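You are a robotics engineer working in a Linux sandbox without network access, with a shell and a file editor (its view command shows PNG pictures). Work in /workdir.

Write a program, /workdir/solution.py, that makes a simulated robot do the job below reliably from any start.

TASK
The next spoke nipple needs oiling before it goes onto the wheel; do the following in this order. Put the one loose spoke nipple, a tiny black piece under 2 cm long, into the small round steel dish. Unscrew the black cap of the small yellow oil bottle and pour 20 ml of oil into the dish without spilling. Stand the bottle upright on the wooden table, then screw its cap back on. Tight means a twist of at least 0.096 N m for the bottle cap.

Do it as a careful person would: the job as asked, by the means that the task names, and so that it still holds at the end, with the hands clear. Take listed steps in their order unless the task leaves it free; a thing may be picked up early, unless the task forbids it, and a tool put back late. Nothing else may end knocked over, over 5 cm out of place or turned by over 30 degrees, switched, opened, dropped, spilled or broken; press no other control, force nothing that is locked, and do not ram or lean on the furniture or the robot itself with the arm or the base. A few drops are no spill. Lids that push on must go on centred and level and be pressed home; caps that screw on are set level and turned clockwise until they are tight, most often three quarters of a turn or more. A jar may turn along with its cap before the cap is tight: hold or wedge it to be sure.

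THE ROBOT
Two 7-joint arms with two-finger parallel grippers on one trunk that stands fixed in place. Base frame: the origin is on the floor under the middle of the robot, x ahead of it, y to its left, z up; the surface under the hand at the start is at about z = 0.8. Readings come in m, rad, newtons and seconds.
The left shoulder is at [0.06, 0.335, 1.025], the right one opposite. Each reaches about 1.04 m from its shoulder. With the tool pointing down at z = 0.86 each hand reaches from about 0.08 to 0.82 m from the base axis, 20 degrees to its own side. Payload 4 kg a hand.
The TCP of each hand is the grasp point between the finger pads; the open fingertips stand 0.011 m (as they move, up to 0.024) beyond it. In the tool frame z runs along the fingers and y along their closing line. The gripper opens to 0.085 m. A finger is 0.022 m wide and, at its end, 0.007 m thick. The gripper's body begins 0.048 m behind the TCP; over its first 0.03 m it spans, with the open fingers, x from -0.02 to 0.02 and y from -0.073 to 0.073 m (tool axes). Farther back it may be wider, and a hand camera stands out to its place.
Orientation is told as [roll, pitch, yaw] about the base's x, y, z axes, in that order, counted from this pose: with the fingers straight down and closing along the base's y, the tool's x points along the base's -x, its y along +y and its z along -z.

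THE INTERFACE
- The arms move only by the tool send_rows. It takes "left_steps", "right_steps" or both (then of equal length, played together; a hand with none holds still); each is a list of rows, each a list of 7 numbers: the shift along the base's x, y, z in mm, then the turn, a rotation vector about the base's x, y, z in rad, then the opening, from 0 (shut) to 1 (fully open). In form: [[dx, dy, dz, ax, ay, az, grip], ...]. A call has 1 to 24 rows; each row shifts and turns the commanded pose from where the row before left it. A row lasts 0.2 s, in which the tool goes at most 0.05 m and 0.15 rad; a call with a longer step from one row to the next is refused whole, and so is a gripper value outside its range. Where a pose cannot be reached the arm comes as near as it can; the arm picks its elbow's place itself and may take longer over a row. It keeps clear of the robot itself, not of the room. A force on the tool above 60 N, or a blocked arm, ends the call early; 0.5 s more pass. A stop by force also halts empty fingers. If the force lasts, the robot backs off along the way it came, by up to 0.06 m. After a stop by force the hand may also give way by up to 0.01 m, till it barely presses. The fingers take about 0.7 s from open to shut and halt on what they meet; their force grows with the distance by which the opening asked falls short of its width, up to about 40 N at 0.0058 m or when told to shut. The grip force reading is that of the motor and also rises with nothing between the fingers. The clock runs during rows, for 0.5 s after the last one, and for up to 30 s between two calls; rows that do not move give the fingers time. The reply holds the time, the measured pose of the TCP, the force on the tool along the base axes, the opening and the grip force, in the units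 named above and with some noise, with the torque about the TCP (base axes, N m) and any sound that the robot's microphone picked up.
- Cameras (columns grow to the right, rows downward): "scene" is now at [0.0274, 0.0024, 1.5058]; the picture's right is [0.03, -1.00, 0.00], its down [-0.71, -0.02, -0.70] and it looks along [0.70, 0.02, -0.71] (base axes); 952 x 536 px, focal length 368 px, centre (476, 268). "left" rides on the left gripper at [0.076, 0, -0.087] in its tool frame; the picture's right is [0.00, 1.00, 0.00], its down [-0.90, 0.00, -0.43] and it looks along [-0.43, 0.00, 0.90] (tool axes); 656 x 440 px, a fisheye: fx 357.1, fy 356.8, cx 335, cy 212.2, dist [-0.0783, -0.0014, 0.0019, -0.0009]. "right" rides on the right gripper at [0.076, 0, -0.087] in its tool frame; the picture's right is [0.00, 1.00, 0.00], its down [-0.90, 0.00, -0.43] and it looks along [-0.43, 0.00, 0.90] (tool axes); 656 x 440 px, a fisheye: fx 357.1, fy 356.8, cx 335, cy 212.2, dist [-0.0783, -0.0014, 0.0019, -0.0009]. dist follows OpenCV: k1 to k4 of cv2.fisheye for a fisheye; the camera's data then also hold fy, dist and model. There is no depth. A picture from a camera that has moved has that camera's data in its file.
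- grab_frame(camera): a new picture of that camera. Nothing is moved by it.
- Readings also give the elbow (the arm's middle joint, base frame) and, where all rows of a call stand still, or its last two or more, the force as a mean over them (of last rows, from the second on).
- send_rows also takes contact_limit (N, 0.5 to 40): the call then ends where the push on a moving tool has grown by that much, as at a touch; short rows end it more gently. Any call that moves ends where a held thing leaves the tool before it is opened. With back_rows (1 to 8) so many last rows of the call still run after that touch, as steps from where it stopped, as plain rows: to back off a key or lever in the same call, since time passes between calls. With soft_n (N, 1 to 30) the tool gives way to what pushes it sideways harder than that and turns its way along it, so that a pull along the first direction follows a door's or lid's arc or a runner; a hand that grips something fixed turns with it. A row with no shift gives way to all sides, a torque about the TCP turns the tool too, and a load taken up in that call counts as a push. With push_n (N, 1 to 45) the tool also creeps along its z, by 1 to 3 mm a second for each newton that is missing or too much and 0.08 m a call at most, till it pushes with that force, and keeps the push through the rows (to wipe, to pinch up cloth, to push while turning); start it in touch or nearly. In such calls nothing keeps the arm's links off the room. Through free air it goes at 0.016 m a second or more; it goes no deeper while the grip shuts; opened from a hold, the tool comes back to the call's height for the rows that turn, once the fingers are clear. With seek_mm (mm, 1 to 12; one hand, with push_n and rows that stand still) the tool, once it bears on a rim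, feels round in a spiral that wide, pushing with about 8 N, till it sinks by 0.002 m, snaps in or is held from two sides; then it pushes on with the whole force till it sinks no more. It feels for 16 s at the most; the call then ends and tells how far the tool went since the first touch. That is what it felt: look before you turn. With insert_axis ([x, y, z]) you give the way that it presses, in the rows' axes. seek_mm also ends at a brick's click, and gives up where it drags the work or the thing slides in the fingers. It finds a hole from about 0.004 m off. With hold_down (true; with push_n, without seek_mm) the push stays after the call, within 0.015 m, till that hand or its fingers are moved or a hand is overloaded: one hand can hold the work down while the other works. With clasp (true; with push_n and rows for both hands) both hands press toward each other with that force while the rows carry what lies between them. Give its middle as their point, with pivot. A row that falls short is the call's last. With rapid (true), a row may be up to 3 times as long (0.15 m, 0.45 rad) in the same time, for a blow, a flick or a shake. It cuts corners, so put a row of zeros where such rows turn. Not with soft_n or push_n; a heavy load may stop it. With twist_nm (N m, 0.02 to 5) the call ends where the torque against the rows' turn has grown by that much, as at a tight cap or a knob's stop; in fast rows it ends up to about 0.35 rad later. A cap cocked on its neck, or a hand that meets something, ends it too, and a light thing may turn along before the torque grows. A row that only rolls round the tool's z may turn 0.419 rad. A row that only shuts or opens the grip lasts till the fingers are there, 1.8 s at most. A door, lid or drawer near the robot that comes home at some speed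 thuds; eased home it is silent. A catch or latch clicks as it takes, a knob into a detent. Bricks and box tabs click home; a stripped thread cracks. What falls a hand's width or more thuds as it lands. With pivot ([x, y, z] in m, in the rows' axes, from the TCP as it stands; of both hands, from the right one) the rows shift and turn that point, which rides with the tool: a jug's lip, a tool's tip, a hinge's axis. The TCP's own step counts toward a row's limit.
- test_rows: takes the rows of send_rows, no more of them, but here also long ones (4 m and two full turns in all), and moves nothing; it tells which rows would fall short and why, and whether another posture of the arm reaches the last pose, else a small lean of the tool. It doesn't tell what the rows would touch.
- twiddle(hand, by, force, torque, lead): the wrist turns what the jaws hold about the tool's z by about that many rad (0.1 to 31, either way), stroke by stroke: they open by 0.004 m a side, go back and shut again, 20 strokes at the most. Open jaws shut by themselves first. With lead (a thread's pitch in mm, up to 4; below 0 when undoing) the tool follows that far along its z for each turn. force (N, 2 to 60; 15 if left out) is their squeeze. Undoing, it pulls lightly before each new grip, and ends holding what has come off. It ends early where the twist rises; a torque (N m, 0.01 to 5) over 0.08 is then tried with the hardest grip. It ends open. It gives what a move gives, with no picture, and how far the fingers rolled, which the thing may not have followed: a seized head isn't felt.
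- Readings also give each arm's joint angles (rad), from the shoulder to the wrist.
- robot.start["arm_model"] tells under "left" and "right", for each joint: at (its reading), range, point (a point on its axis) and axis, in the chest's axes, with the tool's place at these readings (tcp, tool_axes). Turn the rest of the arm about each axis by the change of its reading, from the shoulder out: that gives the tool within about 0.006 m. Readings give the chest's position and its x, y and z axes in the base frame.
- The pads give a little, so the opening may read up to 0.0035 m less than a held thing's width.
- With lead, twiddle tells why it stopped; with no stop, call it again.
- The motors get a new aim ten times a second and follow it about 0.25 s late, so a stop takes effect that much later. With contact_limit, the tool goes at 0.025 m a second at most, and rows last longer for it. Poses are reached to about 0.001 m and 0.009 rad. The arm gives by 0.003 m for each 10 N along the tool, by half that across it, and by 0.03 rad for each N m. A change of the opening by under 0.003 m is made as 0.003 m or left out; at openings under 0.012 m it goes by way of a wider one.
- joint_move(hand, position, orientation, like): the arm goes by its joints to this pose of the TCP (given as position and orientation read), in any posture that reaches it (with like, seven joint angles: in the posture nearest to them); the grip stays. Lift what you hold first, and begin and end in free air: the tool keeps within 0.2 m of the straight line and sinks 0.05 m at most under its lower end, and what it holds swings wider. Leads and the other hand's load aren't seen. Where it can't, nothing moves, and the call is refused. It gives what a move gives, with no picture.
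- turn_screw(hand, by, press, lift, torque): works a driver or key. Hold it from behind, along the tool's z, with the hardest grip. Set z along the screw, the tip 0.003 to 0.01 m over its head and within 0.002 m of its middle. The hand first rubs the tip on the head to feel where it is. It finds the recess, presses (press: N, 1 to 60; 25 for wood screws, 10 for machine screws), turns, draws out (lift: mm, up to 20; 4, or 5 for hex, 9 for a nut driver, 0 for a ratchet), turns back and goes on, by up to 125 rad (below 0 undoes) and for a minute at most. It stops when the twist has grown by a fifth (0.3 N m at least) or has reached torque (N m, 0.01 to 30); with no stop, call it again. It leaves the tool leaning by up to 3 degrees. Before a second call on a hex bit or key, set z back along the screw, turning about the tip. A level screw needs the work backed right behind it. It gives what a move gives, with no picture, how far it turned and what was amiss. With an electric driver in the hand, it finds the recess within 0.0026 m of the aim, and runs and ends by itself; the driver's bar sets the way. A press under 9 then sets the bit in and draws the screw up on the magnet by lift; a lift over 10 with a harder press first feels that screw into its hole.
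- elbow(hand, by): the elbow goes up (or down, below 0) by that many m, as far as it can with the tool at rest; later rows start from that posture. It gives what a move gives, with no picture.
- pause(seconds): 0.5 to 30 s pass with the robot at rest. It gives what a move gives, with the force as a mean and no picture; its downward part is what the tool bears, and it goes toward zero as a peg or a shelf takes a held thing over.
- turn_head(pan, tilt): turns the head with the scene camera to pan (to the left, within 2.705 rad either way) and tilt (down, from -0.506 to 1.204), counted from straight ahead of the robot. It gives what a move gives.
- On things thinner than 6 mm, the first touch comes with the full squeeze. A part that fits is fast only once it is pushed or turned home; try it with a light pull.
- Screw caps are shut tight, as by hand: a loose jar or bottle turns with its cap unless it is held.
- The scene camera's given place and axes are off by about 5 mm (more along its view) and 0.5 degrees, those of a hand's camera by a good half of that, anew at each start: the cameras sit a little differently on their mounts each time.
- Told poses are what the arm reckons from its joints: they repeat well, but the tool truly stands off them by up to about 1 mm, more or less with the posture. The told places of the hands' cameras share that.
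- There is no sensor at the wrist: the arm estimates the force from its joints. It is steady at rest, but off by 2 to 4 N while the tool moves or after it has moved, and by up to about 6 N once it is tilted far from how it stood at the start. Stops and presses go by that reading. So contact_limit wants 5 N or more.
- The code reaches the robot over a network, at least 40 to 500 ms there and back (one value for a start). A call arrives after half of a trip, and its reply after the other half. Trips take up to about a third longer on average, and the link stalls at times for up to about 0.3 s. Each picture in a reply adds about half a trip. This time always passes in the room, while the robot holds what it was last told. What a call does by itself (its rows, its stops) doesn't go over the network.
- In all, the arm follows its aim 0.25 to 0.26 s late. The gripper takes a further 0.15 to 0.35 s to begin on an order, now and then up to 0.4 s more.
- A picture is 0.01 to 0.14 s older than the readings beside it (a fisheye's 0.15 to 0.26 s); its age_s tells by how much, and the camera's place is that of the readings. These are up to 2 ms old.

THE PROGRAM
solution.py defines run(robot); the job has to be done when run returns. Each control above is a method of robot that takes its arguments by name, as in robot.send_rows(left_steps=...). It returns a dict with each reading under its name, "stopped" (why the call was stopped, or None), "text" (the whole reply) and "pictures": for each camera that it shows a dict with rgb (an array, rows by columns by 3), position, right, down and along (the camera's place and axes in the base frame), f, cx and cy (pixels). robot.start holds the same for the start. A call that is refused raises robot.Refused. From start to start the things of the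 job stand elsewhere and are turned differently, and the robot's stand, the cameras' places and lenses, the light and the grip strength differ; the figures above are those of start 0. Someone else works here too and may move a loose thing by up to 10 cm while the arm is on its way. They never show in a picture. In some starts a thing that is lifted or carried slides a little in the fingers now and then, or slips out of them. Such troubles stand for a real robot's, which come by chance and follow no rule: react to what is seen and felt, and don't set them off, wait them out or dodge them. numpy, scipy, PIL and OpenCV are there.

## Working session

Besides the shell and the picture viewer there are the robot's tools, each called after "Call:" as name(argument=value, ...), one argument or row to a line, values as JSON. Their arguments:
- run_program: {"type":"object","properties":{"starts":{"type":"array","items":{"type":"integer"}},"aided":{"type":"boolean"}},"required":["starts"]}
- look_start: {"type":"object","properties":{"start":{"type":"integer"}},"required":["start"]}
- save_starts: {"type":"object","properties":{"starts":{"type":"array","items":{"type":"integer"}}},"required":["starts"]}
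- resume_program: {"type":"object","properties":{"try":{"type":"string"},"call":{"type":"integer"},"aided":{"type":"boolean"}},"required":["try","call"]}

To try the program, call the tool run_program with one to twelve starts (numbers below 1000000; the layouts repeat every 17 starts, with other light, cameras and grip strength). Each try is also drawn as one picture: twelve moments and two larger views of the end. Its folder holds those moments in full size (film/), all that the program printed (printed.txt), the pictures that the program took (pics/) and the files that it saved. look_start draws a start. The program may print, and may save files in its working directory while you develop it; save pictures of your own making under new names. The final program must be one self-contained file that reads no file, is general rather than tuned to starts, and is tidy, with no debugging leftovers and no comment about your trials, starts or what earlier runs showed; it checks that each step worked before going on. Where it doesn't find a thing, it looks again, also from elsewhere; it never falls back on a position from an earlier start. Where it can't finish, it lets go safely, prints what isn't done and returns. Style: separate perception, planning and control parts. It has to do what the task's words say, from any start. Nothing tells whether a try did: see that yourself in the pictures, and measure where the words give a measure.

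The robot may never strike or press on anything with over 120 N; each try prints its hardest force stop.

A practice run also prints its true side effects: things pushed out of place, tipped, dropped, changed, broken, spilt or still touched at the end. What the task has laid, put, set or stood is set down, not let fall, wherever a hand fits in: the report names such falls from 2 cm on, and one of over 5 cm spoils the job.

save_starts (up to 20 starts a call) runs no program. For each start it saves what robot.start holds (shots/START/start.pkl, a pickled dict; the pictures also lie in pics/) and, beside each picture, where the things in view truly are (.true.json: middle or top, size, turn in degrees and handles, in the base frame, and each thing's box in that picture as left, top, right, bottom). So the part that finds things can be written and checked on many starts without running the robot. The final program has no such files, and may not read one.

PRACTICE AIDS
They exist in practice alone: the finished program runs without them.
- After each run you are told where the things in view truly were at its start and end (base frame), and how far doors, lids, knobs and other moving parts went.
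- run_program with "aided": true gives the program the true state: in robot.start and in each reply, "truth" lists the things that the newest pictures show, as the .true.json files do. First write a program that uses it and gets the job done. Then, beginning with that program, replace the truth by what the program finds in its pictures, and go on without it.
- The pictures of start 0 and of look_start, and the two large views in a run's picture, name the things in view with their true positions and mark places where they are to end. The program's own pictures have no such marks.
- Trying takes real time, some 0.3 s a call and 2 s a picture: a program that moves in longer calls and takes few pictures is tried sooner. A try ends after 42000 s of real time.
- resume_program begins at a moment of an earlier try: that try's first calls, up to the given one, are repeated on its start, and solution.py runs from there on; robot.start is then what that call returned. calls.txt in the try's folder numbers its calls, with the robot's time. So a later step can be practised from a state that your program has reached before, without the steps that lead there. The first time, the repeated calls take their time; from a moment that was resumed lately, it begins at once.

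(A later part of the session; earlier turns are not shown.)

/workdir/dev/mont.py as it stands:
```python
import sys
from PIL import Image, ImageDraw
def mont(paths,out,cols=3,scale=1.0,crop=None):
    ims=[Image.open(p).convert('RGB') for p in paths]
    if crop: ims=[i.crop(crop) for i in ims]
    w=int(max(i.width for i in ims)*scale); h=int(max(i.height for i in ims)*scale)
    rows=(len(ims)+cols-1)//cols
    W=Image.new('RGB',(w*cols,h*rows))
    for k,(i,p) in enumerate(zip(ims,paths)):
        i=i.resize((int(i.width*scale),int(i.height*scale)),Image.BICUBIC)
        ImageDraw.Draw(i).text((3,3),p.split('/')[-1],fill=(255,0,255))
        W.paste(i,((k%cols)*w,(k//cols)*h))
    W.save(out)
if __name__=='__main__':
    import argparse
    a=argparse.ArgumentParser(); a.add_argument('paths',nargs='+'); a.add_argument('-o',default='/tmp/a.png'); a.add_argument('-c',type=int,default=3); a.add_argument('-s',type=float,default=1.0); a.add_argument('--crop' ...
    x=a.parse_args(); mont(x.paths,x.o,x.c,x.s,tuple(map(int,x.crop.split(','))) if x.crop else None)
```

Call:
run_program(
  starts=[56,58,53,59],
  aided=true,
)

```text
start 56: the program ran to its end; ended at 339 s after 170 calls; force stops 0; side effects: none; picture: runs/019_start56/film.png
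truly, at the start (base frame, m): spoke nipple middle [0.557, -0.221, 0.803], turned -91.0 degrees; nipple dish middle [0.407, -0.072, 0.811], turned -97.0 degrees; oil bottle middle [0.521, 0.261, 0.846], turned -54.0 degrees; lacing table top [0.69, -0.03, 0.8], turned -90.0 degrees; bottle cap middle [0.521, 0.261, 0.888], turned -54.0 degrees; spoke middle [0.598, 0.044, 0.802], turned 176.0 degrees; spoke middle [0.612, 0.034, 0.802], turned 4.0 degrees; spoke middle [0.626, 0.035, 0.802], turned 177.0 degrees; spoke middle [0.654, 0.047, 0.802], turned 5.0 degrees; spoke middle [0.639, 0.018, 0.802], turned 4.0 degrees; spoke middle [0.667, 0.029, 0.802], turned 4.0 degrees; shop rag middle [0.675, 0.452, 0.801], its own corners [[0.571, 0.494, 0.801], [0.572, 0.494, 0.803], [0.771, 0.503, 0.802], [0.77, 0.505, 0.801]], 52% lying open; spoke middle [0.681, 0.036, 0.802], turned 177.0 degrees; spoke middle [0.695, 0.028, 0.802], turned 177.0 degrees; spoke middle [0.71, 0.022, 0.802], turned 178.0 degrees; spoke middle [0.724, 0.024, 0.802], turned 178.0 degrees
truly, at the end (base frame, m): nipple dish middle [0.407, -0.072, 0.811], turned -97.0 degrees; oil bottle middle [0.451, 0.141, 0.846], turned -52.0 degrees; lacing table top [0.69, -0.03, 0.8], turned -90.0 degrees; bottle cap middle [0.451, 0.141, 0.888], turned 37.0 degrees; spoke middle [0.598, 0.044, 0.802], turned 176.0 degrees; spoke middle [0.612, 0.034, 0.802], turned 4.0 degrees; spoke middle [0.626, 0.035, 0.802], turned 177.0 degrees; spoke middle [0.654, 0.047, 0.802], turned 5.0 degrees; spoke middle [0.639, 0.018, 0.802], turned 4.0 degrees; spoke middle [0.667, 0.029, 0.802], turned 4.0 degrees; spoke middle [0.681, 0.036, 0.802], turned 177.0 degrees; spoke middle [0.695, 0.028, 0.802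], turned 177.0 degrees; spoke middle [0.71, 0.022, 0.802], turned 178.0 degrees; shop rag middle [0.675, 0.452, 0.801], its own corners [[0.571, 0.494, 0.801], [0.572, 0.494, 0.803], [0.771, 0.503, 0.802], [0.77, 0.505, 0.801]], 52% lying open; spoke middle [0.724, 0.024, 0.802], turned 178.0 degrees; spoke middle [0.736, 0.032, 0.802], turned 178.0 degrees
truly, parts that move: kitchen scale tare button slides from 0 (shut) to 2 (open) mm: -0 at the start, -0 to -0 on the way, -0 at the end
Setback: the left hand was stopped in row 9 (left hand): the held thing left the tool; the commanded pose is now the measured one.
Done, with about 21 ml of oil in the dish.

start 58: the program ran to its end; ended at 292 s after 152 calls; force stops 0; side effects: none; picture: runs/019_start58/film.png
truly, at the start (base frame, m): nipple dish middle [0.412, -0.12, 0.811], turned -83.0 degrees; oil bottle middle [0.504, 0.184, 0.846], turned 22.0 degrees; lacing table top [0.69, 0.07, 0.8], turned -90.0 degrees; bottle cap middle [0.504, 0.184, 0.888], turned 22.0 degrees; spoke middle [0.598, 0.144, 0.802], turned 176.0 degrees; spoke middle [0.612, 0.134, 0.802], turned 4.0 degrees; spoke middle [0.626, 0.135, 0.802], turned 177.0 degrees; spoke middle [0.639, 0.118, 0.802], turned 4.0 degrees; spoke middle [0.654, 0.147, 0.802], turned 5.0 degrees; spoke middle [0.667, 0.129, 0.802], turned 4.0 degrees; spoke middle [0.681, 0.136, 0.802], turned 177.0 degrees; spoke middle [0.695, 0.128, 0.802], turned 177.0 degrees; spoke middle [0.71, 0.122, 0.802], turned 178.0 degrees; spoke middle [0.724, 0.124, 0.802], turned 178.0 degrees; spoke middle [0.736, 0.132, 0.802], turned 178.0 degrees; spoke middle [0.751, 0.139, 0.802], turned 5.0 degrees
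truly, at the end (base frame, m): nipple dish middle [0.412, -0.12, 0.811], turned -83.0 degrees; oil bottle middle [0.471, 0.121, 0.846], turned 17.0 degrees; lacing table top [0.69, 0.07, 0.8], turned -90.0 degrees; bottle cap middle [0.471, 0.121, 0.889], turned 112.0 degrees; spoke middle [0.598, 0.144, 0.802], turned 176.0 degrees; spoke middle [0.612, 0.134, 0.802], turned 4.0 degrees; spoke middle [0.626, 0.135, 0.802], turned 177.0 degrees; spoke middle [0.639, 0.118, 0.802], turned 4.0 degrees; spoke middle [0.654, 0.147, 0.802], turned 5.0 degrees; spoke middle [0.667, 0.129, 0.802], turned 4.0 degrees; spoke middle [0.681, 0.136, 0.802], turned 177.0 degrees; spoke middle [0.695, 0.128, 0.802], turned 177.0 degrees; spoke middle [0.71, 0.122, 0.802], turned 178.0 degrees; spoke middle [0.724, 0.124, 0.802], turned 178.0 degrees; spoke middle [0.736, 0.132, 0.802], turned 178.0 degrees; spoke middle [0.751, 0.139, 0.802], turned 5.0 degrees
truly, parts that move: kitchen scale tare button slides from 0 (shut) to 2 (open) mm: -0 at the start, -0 to -0 on the way, -0 at the end
Done, with about 21 ml of oil in the dish.

start 53: the program ran to its end; ended at 252 s after 142 calls; force stops 0; side effects: none; picture: runs/019_start53/film.png
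truly, at the start (base frame, m): nipple dish middle [0.424, -0.035, 0.811], turned -44.0 degrees; oil bottle middle [0.534, 0.206, 0.846], turned -78.0 degrees; lacing table top [0.69, 0.02, 0.8], turned -90.0 degrees; bottle cap middle [0.534, 0.206, 0.888], turned -78.0 degrees; spoke middle [0.598, 0.094, 0.802], turned 176.0 degrees; spoke middle [0.612, 0.084, 0.802], turned 4.0 degrees; spoke middle [0.626, 0.085, 0.802], turned 177.0 degrees; spoke middle [0.639, 0.068, 0.802], turned 4.0 degrees; spoke middle [0.654, 0.097, 0.802], turned 5.0 degrees; spoke middle [0.667, 0.079, 0.802], turned 4.0 degrees; spoke middle [0.681, 0.086, 0.802], turned 177.0 degrees; spoke middle [0.695, 0.078, 0.802], turned 177.0 degrees; spoke middle [0.71, 0.072, 0.802], turned 178.0 degrees; spoke middle [0.724, 0.074, 0.802], turned 178.0 degrees
truly, at the end (base frame, m): nipple dish middle [0.424, -0.035, 0.811], turned -44.0 degrees; oil bottle middle [0.481, 0.11, 0.846], turned -75.0 degrees; lacing table top [0.69, 0.02, 0.8], turned -90.0 degrees; bottle cap middle [0.481, 0.11, 0.888], turned 12.0 degrees; spoke middle [0.598, 0.094, 0.802], turned 176.0 degrees; spoke middle [0.612, 0.084, 0.802], turned 4.0 degrees; spoke middle [0.626, 0.085, 0.802], turned 177.0 degrees; spoke middle [0.654, 0.097, 0.802], turned 5.0 degrees; spoke middle [0.639, 0.068, 0.802], turned 4.0 degrees; spoke middle [0.667, 0.079, 0.802], turned 4.0 degrees; spoke middle [0.681, 0.086, 0.802], turned 177.0 degrees; spoke middle [0.695, 0.078, 0.802], turned 177.0 degrees; spoke middle [0.71, 0.072, 0.802], turned 178.0 degrees; spoke middle [0.724, 0.074, 0.802], turned 178.0 degrees; spoke middle [0.736, 0.082, 0.802], turned 178.0 degrees; spoke middle [0.751, 0.089, 0.802],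 turned 5.0 degrees
truly, parts that move: kitchen scale tare button slides from 0 (shut) to 2 (open) mm: -0 at the start, -0 to -0 on the way, -0 at the end
Done, with about 20 ml of oil in the dish.

start 59: the program ran to its end; ended at 405 s after 185 calls; force stops 0; side effects: spoke oil tipped; picture: runs/019_start59/film.png
truly, at the start (base frame, m): nipple dish middle [0.596, -0.093, 0.811], turned 17.0 degrees; oil bottle middle [0.343, 0.121, 0.846], turned 97.0 degrees; lacing table top [0.64, 0.07, 0.8], turned -90.0 degrees; bottle cap middle [0.343, 0.121, 0.888], turned 97.0 degrees; spoke middle [0.548, 0.144, 0.802], turned 176.0 degrees; spoke middle [0.562, 0.134, 0.802], turned 4.0 degrees; spoke middle [0.576, 0.135, 0.802], turned 177.0 degrees; spoke middle [0.589, 0.118, 0.802], turned 4.0 degrees; spoke middle [0.604, 0.147, 0.802], turned 5.0 degrees; spoke middle [0.617, 0.129, 0.802], turned 4.0 degrees; spoke middle [0.631, 0.136, 0.802], turned 177.0 degrees; spoke middle [0.645, 0.128, 0.802], turned 177.0 degrees
truly, at the end (base frame, m): nipple dish middle [0.596, -0.093, 0.811], turned 17.0 degrees; oil bottle middle [0.359, 0.182, 0.819], turned 172.0 degrees; lacing table top [0.64, 0.07, 0.8], turned -90.0 degrees; bottle cap middle [0.286, 0.142, 0.808], turned 165.0 degrees; spoke middle [0.548, 0.144, 0.802], turned 176.0 degrees; spoke middle [0.562, 0.134, 0.802], turned 4.0 degrees; spoke middle [0.576, 0.135, 0.802], turned 177.0 degrees; spoke middle [0.589, 0.118, 0.802], turned 4.0 degrees; spoke middle [0.604, 0.147, 0.802], turned 5.0 degrees; spoke middle [0.617, 0.129, 0.802], turned 4.0 degrees; spoke middle [0.631, 0.136, 0.802], turned 177.0 degrees; spoke middle [0.645, 0.128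, 0.802], turned 177.0 degrees; spoke middle [0.66, 0.122, 0.802], turned 178.0 degrees; kitchen scale tare button middle [0.445, -0.624, 0.879], slid to -0.0 (shut 0.0, open 0.002); spoke key middle [0.633, -0.432, 0.804], turned 30.0 degrees; spoke middle [0.674, 0.124, 0.802], turned 178.0 degrees
truly, parts that move: kitchen scale tare button slides from 0 (shut) to 2 (open) mm: -0 at the start, -0 to -0 on the way, -0 at the end
Setback: the cap does not go over the neck.
Setback: the cap does not get tight.
Setback: the cap does not get tight.
Setback: the cap does not get tight.
Setback: the cap does not get tight.
Not done: screw the cap back on.
```

```bash
cd /workdir/runs; python3 ../dev/chk.py 019; for s in 56 58 53 59; do echo $s; grep -E "bottle \[|rest " 019_start$s/log.txt | cut -c1-130; done; grep "pour " 019_start56/log.txt | tail -8
```

```text
019_start53 | cap z 24.9 25.3 | bot -42,16 -41,15 -43,11 | sunk 11 | tw -7.0 4.7 0.0 | proud -0.2 | oil 98:15.7/18.8 99:16.4/19.2 100:16.9/19.6 101:18.4/20.9 | n 5 | reach 0
019_start56 | bottle MOVED 275 | cap z 24.9 25.2 | bot -41,15 -40,15 -41,14 | sunk 3 12 | tw -7.0 4.7 0.0 | proud -0.2 | oil 101:14.6/15.2 104:16.1/16.0 106:19.5/19.2 107:20.0/19.2 107:21.4/20.5 | n 6 | reach 0 | SETBACK the left hand was stopped in row 9 (left hand): the held thing left the tool; the commanded pose is now the measured one
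019_start58 | cap z 26.7 26.9 | bot -43,17 -41,16 -42,16 | sunk 10 | tw -7.0 4.7 0.0 | proud -0.8 | oil 99:15.9/18.0 100:16.0/18.0 102:17.3/18.8 103:18.6/19.6 103:19.9/21.4 | n 5 | reach 0
019_start59 | cap z 29.8 29.2 30.4 | bot -40,15 -40,15 | sunk -1 2 6 | tw -7.5 4.7 0.0 0.0 0.0 0.0 0.0 0.0 0.0 0.0 0.0 0.0 0.0 0.0 0.0 0.0 0.0 0.0 0.0 0.0 0.0 | proud  | oil 99:15.5/16.4 101:16.1/16.8 102:17.7/18.0 104:20.1/20.0 | n 5 | reach 0 | SETBACK the cap does not go over the neck | SETBACK the cap does not get tight | SETBACK the cap does not get tight
56
[ 37  58.9] held bottle [-41.4847  -0.383   15.3634] [ 0.963   0.0025 -0.2696] 0.9300 T centre [ 3.6 -0.1  1.8] tilt 0
[ 77 154.4] held bottle [-40.2241  -0.1699  14.6782] [ 0.9619  0.0025 -0.2735] 0.8900 T centre [ 3.8 -0.2  2.1] tilt 0
[112 190.7] tilted bottle [-39.9817  -0.62    14.6025] [ 0.9609  0.002  -0.2769] 0.8700 T centre [4.3 0.5 2.2] tilt 80
[114 195.1] rest 101.00 oil 14.6 15.2 [  0.992   0.682   6.7   119.   ]
[118 205.8] tilted bottle [-39.7023  -0.7543  14.9571] [ 0.9622  0.004  -0.2725] 0.8300 T centre [ 5.3 -0.4  2.2] tilt 82
[120 210.2] rest 103.52 oil 16.1 16.0 [  0.993   0.736   6.5   118.   ]
[124 221.2] tilted bottle [-40.1065  -0.725   14.9808] [ 0.9613  0.0042 -0.2755] 0.8000 T centre [4.5 0.2 2.6] tilt 85
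[126 225.6] rest 106.02 oil 19.5 19.2 [  0.996   0.854   5.7   105.   ]
[130 236.2] tilted bottle [-39.9165  -1.068   14.5683] [ 0.9613  0.0082 -0.2753] 0.8600 T centre [ 4.8 -0.2  1.6] tilt 85
[132 240.6] rest 106.53 oil 20.0 19.2 [  0.996   0.87    5.7   106.   ]
[136 251.1] tilted bottle [-39.7218  -0.9111  14.5683] [ 0.9612  0.0072 -0.2757] 0.8400 T centre [4.6 0.3 2.3] tilt 85
[138 255.5] rest 106.93 oil 21.4 20.5 [  0.997   0.92    5.4   105.   ]
[142 263.4] held bottle [-41.1461  -0.4873  14.0505] [ 0.9628  0.002  -0.2702] 0.8900 T centre [ 3.8 -0.3  1. ] tilt 1
58
[ 39  55.4] held bottle [-42.6306   0.325   16.8034] [ 0.9656  0.0104 -0.2599] 0.9400 T centre [3.6 0.2 3.2] tilt 0
[ 62 124.4] held bottle [-41.0293   0.3013  15.586 ] [ 0.9632  0.0038 -0.2687] 0.8700 T centre [ 4.7 -0.1  2.8] tilt 0
[ 98 157.3] tilted bottle [-41.2626   0.2958  15.2112] [ 0.9615  0.0057 -0.2747] 0.8000 T centre [4.3 0.3 2.4] tilt 78
[100 161.5] rest 99.00 oil 15.9 18.0 [  0.994   0.73    6.    108.   ]
[104 171.6] tilted bottle [-41.4929  -0.3037  15.3101] [ 0.9625  0.0065 -0.271 ] 0.8100 T centre [ 4.2 -0.6  2.1] tilt 79
[106 175.7] rest 100.26 oil 16.0 18.0 [  0.993   0.731   6.    107.   ]
[110 185.9] tilted bottle [-41.3931  -0.1018  15.2529] [ 0.9618  0.0063 -0.2738] 0.8600 T centre [ 3.8 -0.3  2.9] tilt 80
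[112 190.1] rest 101.65 oil 17.3 18.8 [  0.995   0.778   5.8   111.   ]
[116 200.2] tilted bottle [-41.1      0.2563  16.4   ] [ 0.9598 -0.0032 -0.2805] 0.7500 T centre [ 4.4 -0.7  2.9] tilt 81
[118 204.3] rest 102.66 oil 18.6 19.6 [  0.998   0.821   5.6   110.   ]
[122 214.3] tilted bottle [-41.3203  -0.0012  15.5439] [ 0.9621  0.0023 -0.2727] 0.7800 T centre [ 4.5 -0.4  3.3] tilt 82
[124 218.5] rest 103.18 oil 19.9 21.4 [  0.999   0.867   5.2   109.   ]
[128 226.3] held bottle [-42.0285   0.5244  15.6198] [ 0.965   0.004  -0.2622] 0.8000 T centre [ 4.5 -0.   2.4] tilt 1
53
[ 37  48.4] held bottle [-41.7531  -0.0754  15.5277] [ 0.9648  0.0007 -0.2629] 0.9700 T centre [ 3.4 -0.5  2.5] tilt 0
[ 58 110.2] held bottle [-40.7675   0.364   15.0751] [ 0.9637 -0.0075 -0.2667] 0.8200 T centre [ 3.7 -0.8  2.7] tilt 0
[ 91 136.5] tilted bottle [-41.8148   0.2107  10.372 ] [ 0.9804 -0.0065 -0.197 ] 0.8500 T centre [ 3.4 -0.1  1.4] tilt 78
[ 93 140.4] rest 98.00 oil 15.7 18.8 [  0.994   0.722   5.8   106.   ]
[ 97 150.0] tilted bottle [-41.879    0.1726  10.3256] [ 0.9807 -0.0042 -0.1956] 0.8600 T centre [3.7 0.2 1.4] tilt 79
[ 99 153.9] rest 99.14 oil 16.4 19.2 [  0.994   0.747   5.7   106.   ]
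[103 163.5] tilted bottle [-41.6185   0.4145  10.5008] [ 0.9808 -0.0066 -0.1951] 0.8600 T centre [ 3.4 -0.2  1.6] tilt 80
[105 167.4] rest 100.06 oil 16.9 19.6 [  0.994   0.761   5.6   105.   ]
[109 177.1] tilted bottle [-40.3063   0.1876  12.0732] [ 0.9747 -0.0047 -0.2236] 0.6900 T centre [4.1 0.3 1.1] tilt 81
[111 181.0] rest 100.86 oil 18.4 20.9 [  0.996   0.816   5.3   106.   ]
[115 187.4] held bottle [-43.0253   0.2586  10.9441] [ 0.9819 -0.0015 -0.1896] 0.8200 T centre [ 3.7 -0.2  1.4] tilt 5
59
[ 50 123.7] held bottle [-39.8853  -0.609   14.6675] [ 0.9607  0.0026 -0.2776] 0.8700 T centre [ 4.6 -0.9  1.8] tilt 0
[ 86 166.1] tilted bottle [-39.2525  -0.3393  14.7533] [ 0.961   0.0027 -0.2764] 0.8400 T centre [ 5.4 -0.5  1.3] tilt 78
[ 88 170.7] rest 99.00 oil 15.5 16.4 [  0.993   0.715   6.4   112.   ]
[ 92 181.9] tilted bottle [-38.4881   0.0793  16.0785] [ 0.956  -0.0008 -0.2935] 0.8700 T centre [ 5.5 -0.1  1.6] tilt 80
[ 94 186.5] rest 100.68 oil 16.1 16.8 [  0.994   0.736   6.3   114.   ]
[ 98 197.8] tilted bottle [-39.4559   0.0314  14.9192] [ 0.9612  0.0029 -0.2757] 0.8700 T centre [5.5 0.5 1.9] tilt 81
[100 202.4] rest 102.38 oil 17.7 18.0 [  0.995   0.792   6.    110.   ]
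[104 213.5] tilted bottle [-38.2925  -0.6777  15.604 ] [ 0.957  -0.0018 -0.2899] 0.8300 T centre [ 5.6 -1.1  1.6] tilt 82
[106 218.1] rest 103.57 oil 20.1 20.0 [  0.997   0.873   5.5   116.   ]
[110 227.2] held bottle [-40.0104  -0.9373  14.923 ] [ 0.9618  0.0013 -0.2739] 0.8700 T centre [ 4.5 -1.1  1.5] tilt 1
[ 92 170.0] pour 86.0 oil 0.0 [ 0. -0.]
[ 94 171.5] pour 89.0 oil 0.0 [ 0.   -0.01]
[ 96 173.0] pour 92.0 oil 0.0 [ 0.   -0.01]
[ 98 174.5] pour 95.0 oil 0.0 [ 0.01 -0.  ]
[100 176.0] pour 98.0 oil 1.0 [0.35 0.  ]
[103 179.1] pour 99.0 oil 6.7 [0.98 0.42]
[106 182.2] pour 100.0 oil 8.5 [1.   0.48]
[109 185.3] pour 101.0 oil 11.3 [1.   0.57]
```

```bash
cd /workdir/runs; sed -n '/STEP unscrew/,/STEP pour/p' 019_start56/log.txt | cut -c1-190; echo; sed -n '/STEP unscrew/,/held bottle/p' 019_start59/log.txt | cut -c1-190;  sed -n '/STEP stand/,$p' 019_start59/log.txt | cut -c1-210 | head -32
```

```text
[ 24  37.8] STEP unscrew_cap
[ 28  46.1] mount left [-1.166   0.3733 -0.5988 -0.1496  0.589   1.6243] 0.7600
[ 28  46.1] sight bottle <0.5214 0.2592 0.7999 s0.98> T [0.521, 0.261, 0.846] tilt 0 z [0.8, 0.893]
[ 30  49.0] confirm bottle <0.5211 0.2598 0.7995 s0.86> T [0.521, 0.261, 0.846] tilt 0 z [0.8, 0.893]
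[ 32  51.5] close on <0.5209 0.2606 0.7995 s0.91> T [0.521, 0.261, 0.846] tilt 0 z [0.8, 0.893]
[ 34  54.4] seated 0.0972
[ 34  54.4] spot [0.45 0.14 0.8 ]
[ 37  58.9] held bottle [-41.4847  -0.383   15.3634] [ 0.963   0.0025 -0.2696] 0.9300 T centre [ 3.6 -0.1  1.8] tilt 0
[ 39  63.1] send_rows left [0.4501 0.1439 0.8443] w 0.0371 q7 2.9480 stopped in row 6 (left hand): TOUCH
[ 41  64.7] close on <0.4500 0.1402 0.7995 s0.94> T [0.45, 0.141, 0.846] tilt 0 z [0.8, 0.893]
[ 46  73.3] neck <0.4489 0.1406 0.7999 s0.91> left says [0.4501 0.1403 0.7996] T [0.45, 0.141, 0.847] tilt 0 z [0.8, 0.893]
[ 51 115.2] twiddle right [0.4503 0.14   0.9154] w 0.0173 q7 2.6810 fingers rolled: -6.981 | strokes: 3 | stopped: it has come off its thread and is still held
[ 54 119.2] STEP pour_oil

[ 24  40.6] STEP unscrew_cap
[ 28  49.7] sight bottle <0.3439 0.1187 0.7999 s0.87> T [0.343, 0.121, 0.846] tilt 0 z [0.8, 0.893]
[ 30  52.6] confirm bottle <0.3431 0.1193 0.7993 s0.92> T [0.343, 0.121, 0.846] tilt 0 z [0.8, 0.893]
[ 32  55.5] close on <0.3427 0.1205 0.7994 s0.94> T [0.343, 0.121, 0.846] tilt 0 z [0.8, 0.893]
[ 34  58.1] seated 0.0972
[ 34  58.1] spot [0.3434 0.1203 0.8   ]
[ 36  63.3] neck <0.3430 0.1207 0.7999 s0.89> left says [0.3434 0.1203 0.7994] T [0.344, 0.121, 0.847] tilt 0 z [0.8, 0.893]
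[ 41 107.1] twiddle right [0.3435 0.1191 0.915 ] w 0.0176 q7 2.8890 fingers rolled: -7.505 | strokes: 3 | stopped: it has come off its thread and is still held
[ 44 111.4] STEP pour_oil
[ 49 123.7] sight dish <0.5955 -0.0941 0.8202 s0.82> <0.6951 -0.1879 0.8203 s0.14> T [0.596, -0.093, 0.811] tilt 0 z [0.8, 0.821]
[ 49 123.7] held cap [ 1.6095  0.0724 29.8168] [ 0.    -0.005 -1.   ] 0.5000 T centre [-1.5 -0.3 25.7] tilt 0
[ 50 123.7] held bottle [-39.8853  -0.609   14.6675] [ 0.9607  0.0026 -0.2776] 0.8700 T centre [ 4.6 -0.9  1.8] tilt 0
[108 223.7] STEP stand_bottle
[110 227.2] held bottle [-40.0104  -0.9373  14.923 ] [ 0.9618  0.0013 -0.2739] 0.8700 T centre [ 4.5 -1.1  1.5] tilt 1
[112 231.5] send_rows left [0.3437 0.1232 0.8444] w 0.0364 q7 2.7720 stopped in row 4 (left hand): TOUCH
[114 233.0] close on <0.3443 0.1238 0.7997 s0.70> T [0.344, 0.124, 0.846] tilt 0 z [0.8, 0.893]
[117 237.2] STEP screw_cap_on
[118 237.2] held cap [ 1.6279  0.0203 29.2353] [ 0.    -0.005 -1.   ] 0.5000 T centre [-1.6 -0.1 25.9] tilt 0
[121 244.7] neck <0.3445 0.1238 0.8000 s0.80> left says [0.3448 0.1236 0.7998] T [0.345, 0.124, 0.847] tilt 0 z [0.8, 0.893]
[125 250.8] above T [0.346, 0.124, 0.901] tilt 1 z [0.893, 0.909] T [0.345, 0.124, 0.847] tilt 0 z [0.8, 0.893]
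[126 252.6] send_rows right [0.3471 0.1246 0.9254] w 0.0176 q7 2.0790 stopped in row 4 (right hand): TOUCH
[127 254.8] send_rows right [0.3465 0.1248 0.9199] w 0.0176 q7 2.0750 stopped in row 6 (right hand): TOUCH
[127 254.8] sunk -0.0008 T [0.347, 0.125, 0.894] tilt 15 z [0.884, 0.905]
[128 272.2] send_rows right [0.3432 0.1275 0.9172] w 0.0172 q7 2.0350 the right tool went since the first touch: [-0.0036, 0.0024, -0.0026]
[128 272.2] sought 0.0019 T [0.345, 0.127, 0.892] tilt 1 z [0.884, 0.9]
[128 272.2] SETBACK the cap does not go over the neck
[128 272.2] STEP screw_cap_on
[129 272.2] held cap [ 1.4195  0.0387 30.4815] [ 0.    -0.005 -1.   ] 0.5000 T centre [-1.3 -0.3 25.2] tilt 1
[133 277.8] neck <0.3502 0.1258 0.8000 s0.12> left says [0.3448 0.1236 0.7998] T [0.342, 0.126, 0.887] tilt 3 z [0.839, 0.934]
[137 284.1] above T [0.343, 0.124, 0.9] tilt 42 z [0.887, 0.913] T [0.331, 0.129, 0.874] tilt 13 z [0.823, 0.924]
[138 286.9] send_rows right [0.3478 0.1235 0.9129] w 0.0184 q7 2.0560 stopped in row 8 (right hand): TOUCH
[138 286.9] sunk 0.0062 T [0.348, 0.124, 0.891] tilt 40 z [0.877, 0.904]
[139 309.4] twiddle right [0.3216 0.1434 0.9043] w 0.0000 q7 -1.8730 fingers rolled: 4.73 | strokes: 2 | stopped: the grip shut on nothing
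[140 311.8] twiddle right [0.3216 0.1434 0.9043] w 0.0000 q7 -1.8730 fingers rolled: 0.0 | strokes: 0 | stopped: the jaws are shut, and hold nothing
[141 314.2] twiddle right [0.3216 0.1434 0.9043] w 0.0000 q7 -1.8730 fingers rolled: 0.0 | strokes: 0 | stopped: the jaws are shut, and hold nothing
[142 316.6] twiddle right [0.3216 0.1434 0.9043] w 0.0000 q7 -1.8730 fingers rolled: 0.0 | strokes: 0 | stopped: the jaws are shut, and hold nothing
[143 319.0] twiddle right [0.3216 0.1433 0.9043] w 0.0000 q7 -1.8730 fingers rolled: 0.0 | strokes: 0 | stopped: the jaws are shut, and hold nothing
[143 319.0] SETBACK the cap does not get tight
[143 319.0] STEP screw_cap_on
[147 330.0] neck <0.3507 0.1244 0.8000 s0.08> left says [0.3448 0.1236 0.7998] T [0.345, 0.146, 0.859] tilt 29 z [0.807, 0.911]
[152 339.2] twiddle right [0.3455 0.1239 0.9067] w 0.0000 q7 2.0070 fingers rolled: 0.0 | strokes: 0 | stopped: the jaws are shut, and hold nothing
[153 341.6] twiddle right [0.3455 0.1239 0.9067] w 0.0000 q7 2.0070 fingers rolled: 0.0 | strokes: 0 | stopped: the jaws are shut, and hold nothing
[154 344.0] twiddle right [0.3454 0.1239 0.9067] w 0.0000 q7 2.0070 fingers rolled: 0.0 | strokes: 0 | stopped: the jaws are shut, and hold nothing
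[155 346.4] twiddle right [0.3454 0.1239 0.9067] w 0.0000 q7 2.0070 fingers rolled: 0.0 | strokes: 0 | stopped: the jaws are shut, and hold nothing
```

View /workdir/runs/019_start59/film.png

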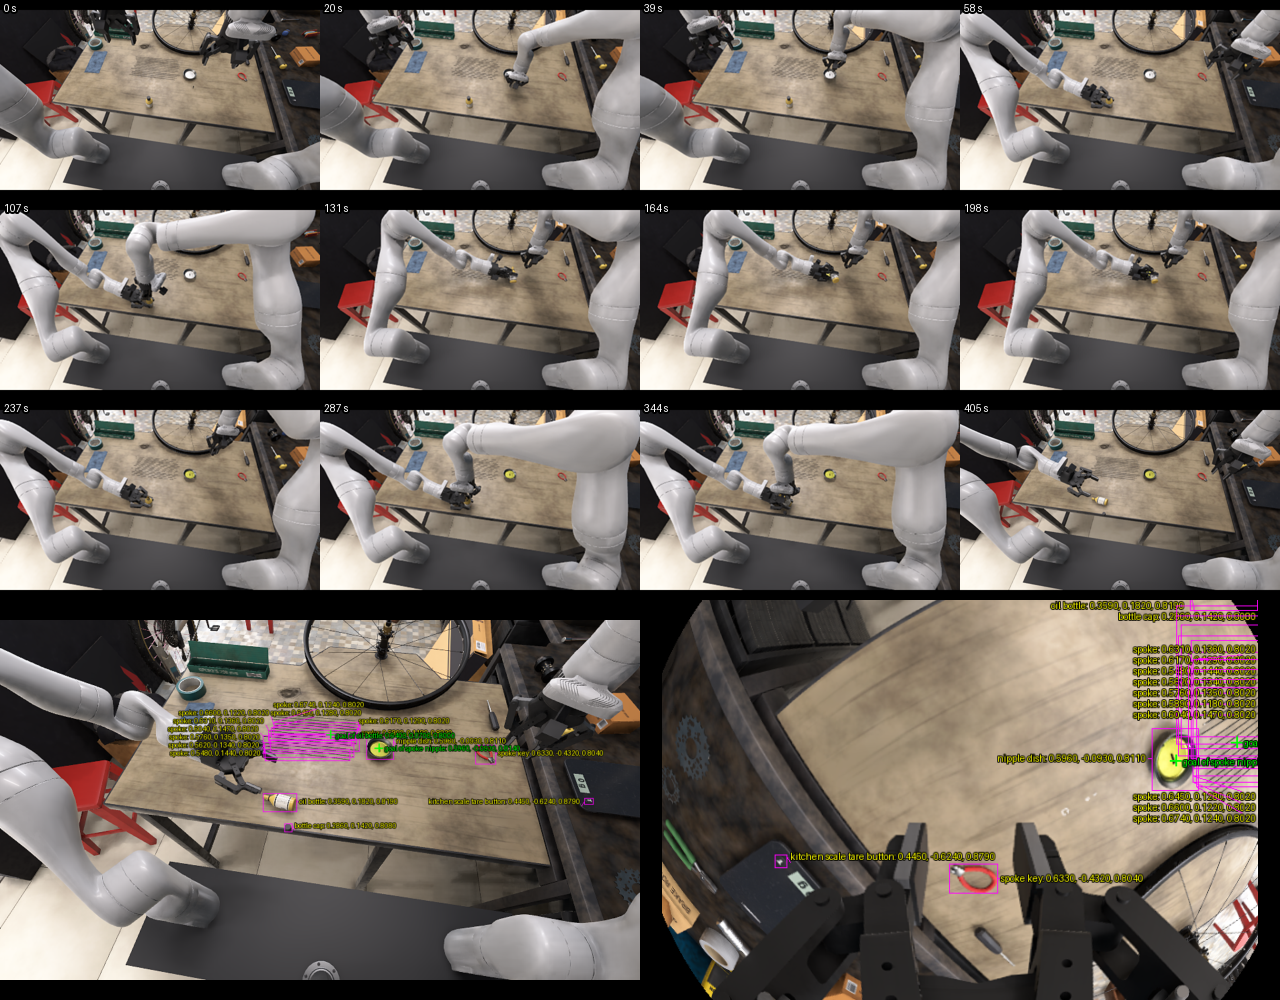

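```bash
cd /workdir/runs; sed -n '/STEP pour/,/held bottle/p' 019_start56/log.txt | cut -c1-190; ls 019_start59/pics | grep -E "^1[3-9].*png" | tr '\n' ' '; python3 ../dev/mont.py $(ls 019_start59/pics/*_right.png | awk -F/ '{k=substr($3,1,3)+0; if (k>135) print}' | head -3) 016_start62/pics/073_right.png 016_start61/pics/062_right.png 016_start55/pics/063_right.png -s 2 -c 6 --crop 280,200,390,350
```

```text
[ 54 119.2] STEP pour_oil
[ 57 127.4] send_rows left [0.3796 0.0022 0.8832] w 0.0090 q7 3.0630 stopped in row 9 (left hand): the held thing left the tool; the commanded pose is now the measured one
[ 57 127.4] SETBACK the left hand was stopped in row 9 (left hand): the held thing left the tool; the commanded pose is now the measured one
[ 57 127.4] STEP pour_oil
[ 62 135.2] sight bottle <0.3818 0.0211 0.7999 s0.70> T [0.382, 0.024, 0.846] tilt 0 z [0.8, 0.893]
[ 64 139.0] confirm bottle <0.3812 0.0230 0.7994 s0.61> T [0.382, 0.024, 0.846] tilt 0 z [0.8, 0.893]
[ 66 141.5] close on <0.3808 0.0235 0.7995 s0.67> T [0.382, 0.024, 0.846] tilt 0 z [0.8, 0.893]
[ 76 154.4] sight dish <0.4056 -0.0729 0.8205 s0.98> <0.4973 -0.1777 0.8203 s0.21> T [0.407, -0.072, 0.811] tilt 0 z [0.8, 0.821]
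[ 76 154.4] held cap [-0.7592  0.0733 24.9407] [-0.003 -0.    -1.   ] 1.0000 T centre [-0.9  0.2 16. ] tilt 1
[ 77 154.4] held bottle [-40.2241  -0.1699  14.6782] [ 0.9619  0.0025 -0.2735] 0.8900 T centre [ 3.8 -0.2  2.1] tilt 0
134_left.png 138_left.png 142_left.png 143_right.png 146_right.png 156_right.png 160_right.png 177_right.png 190_right.png 
```

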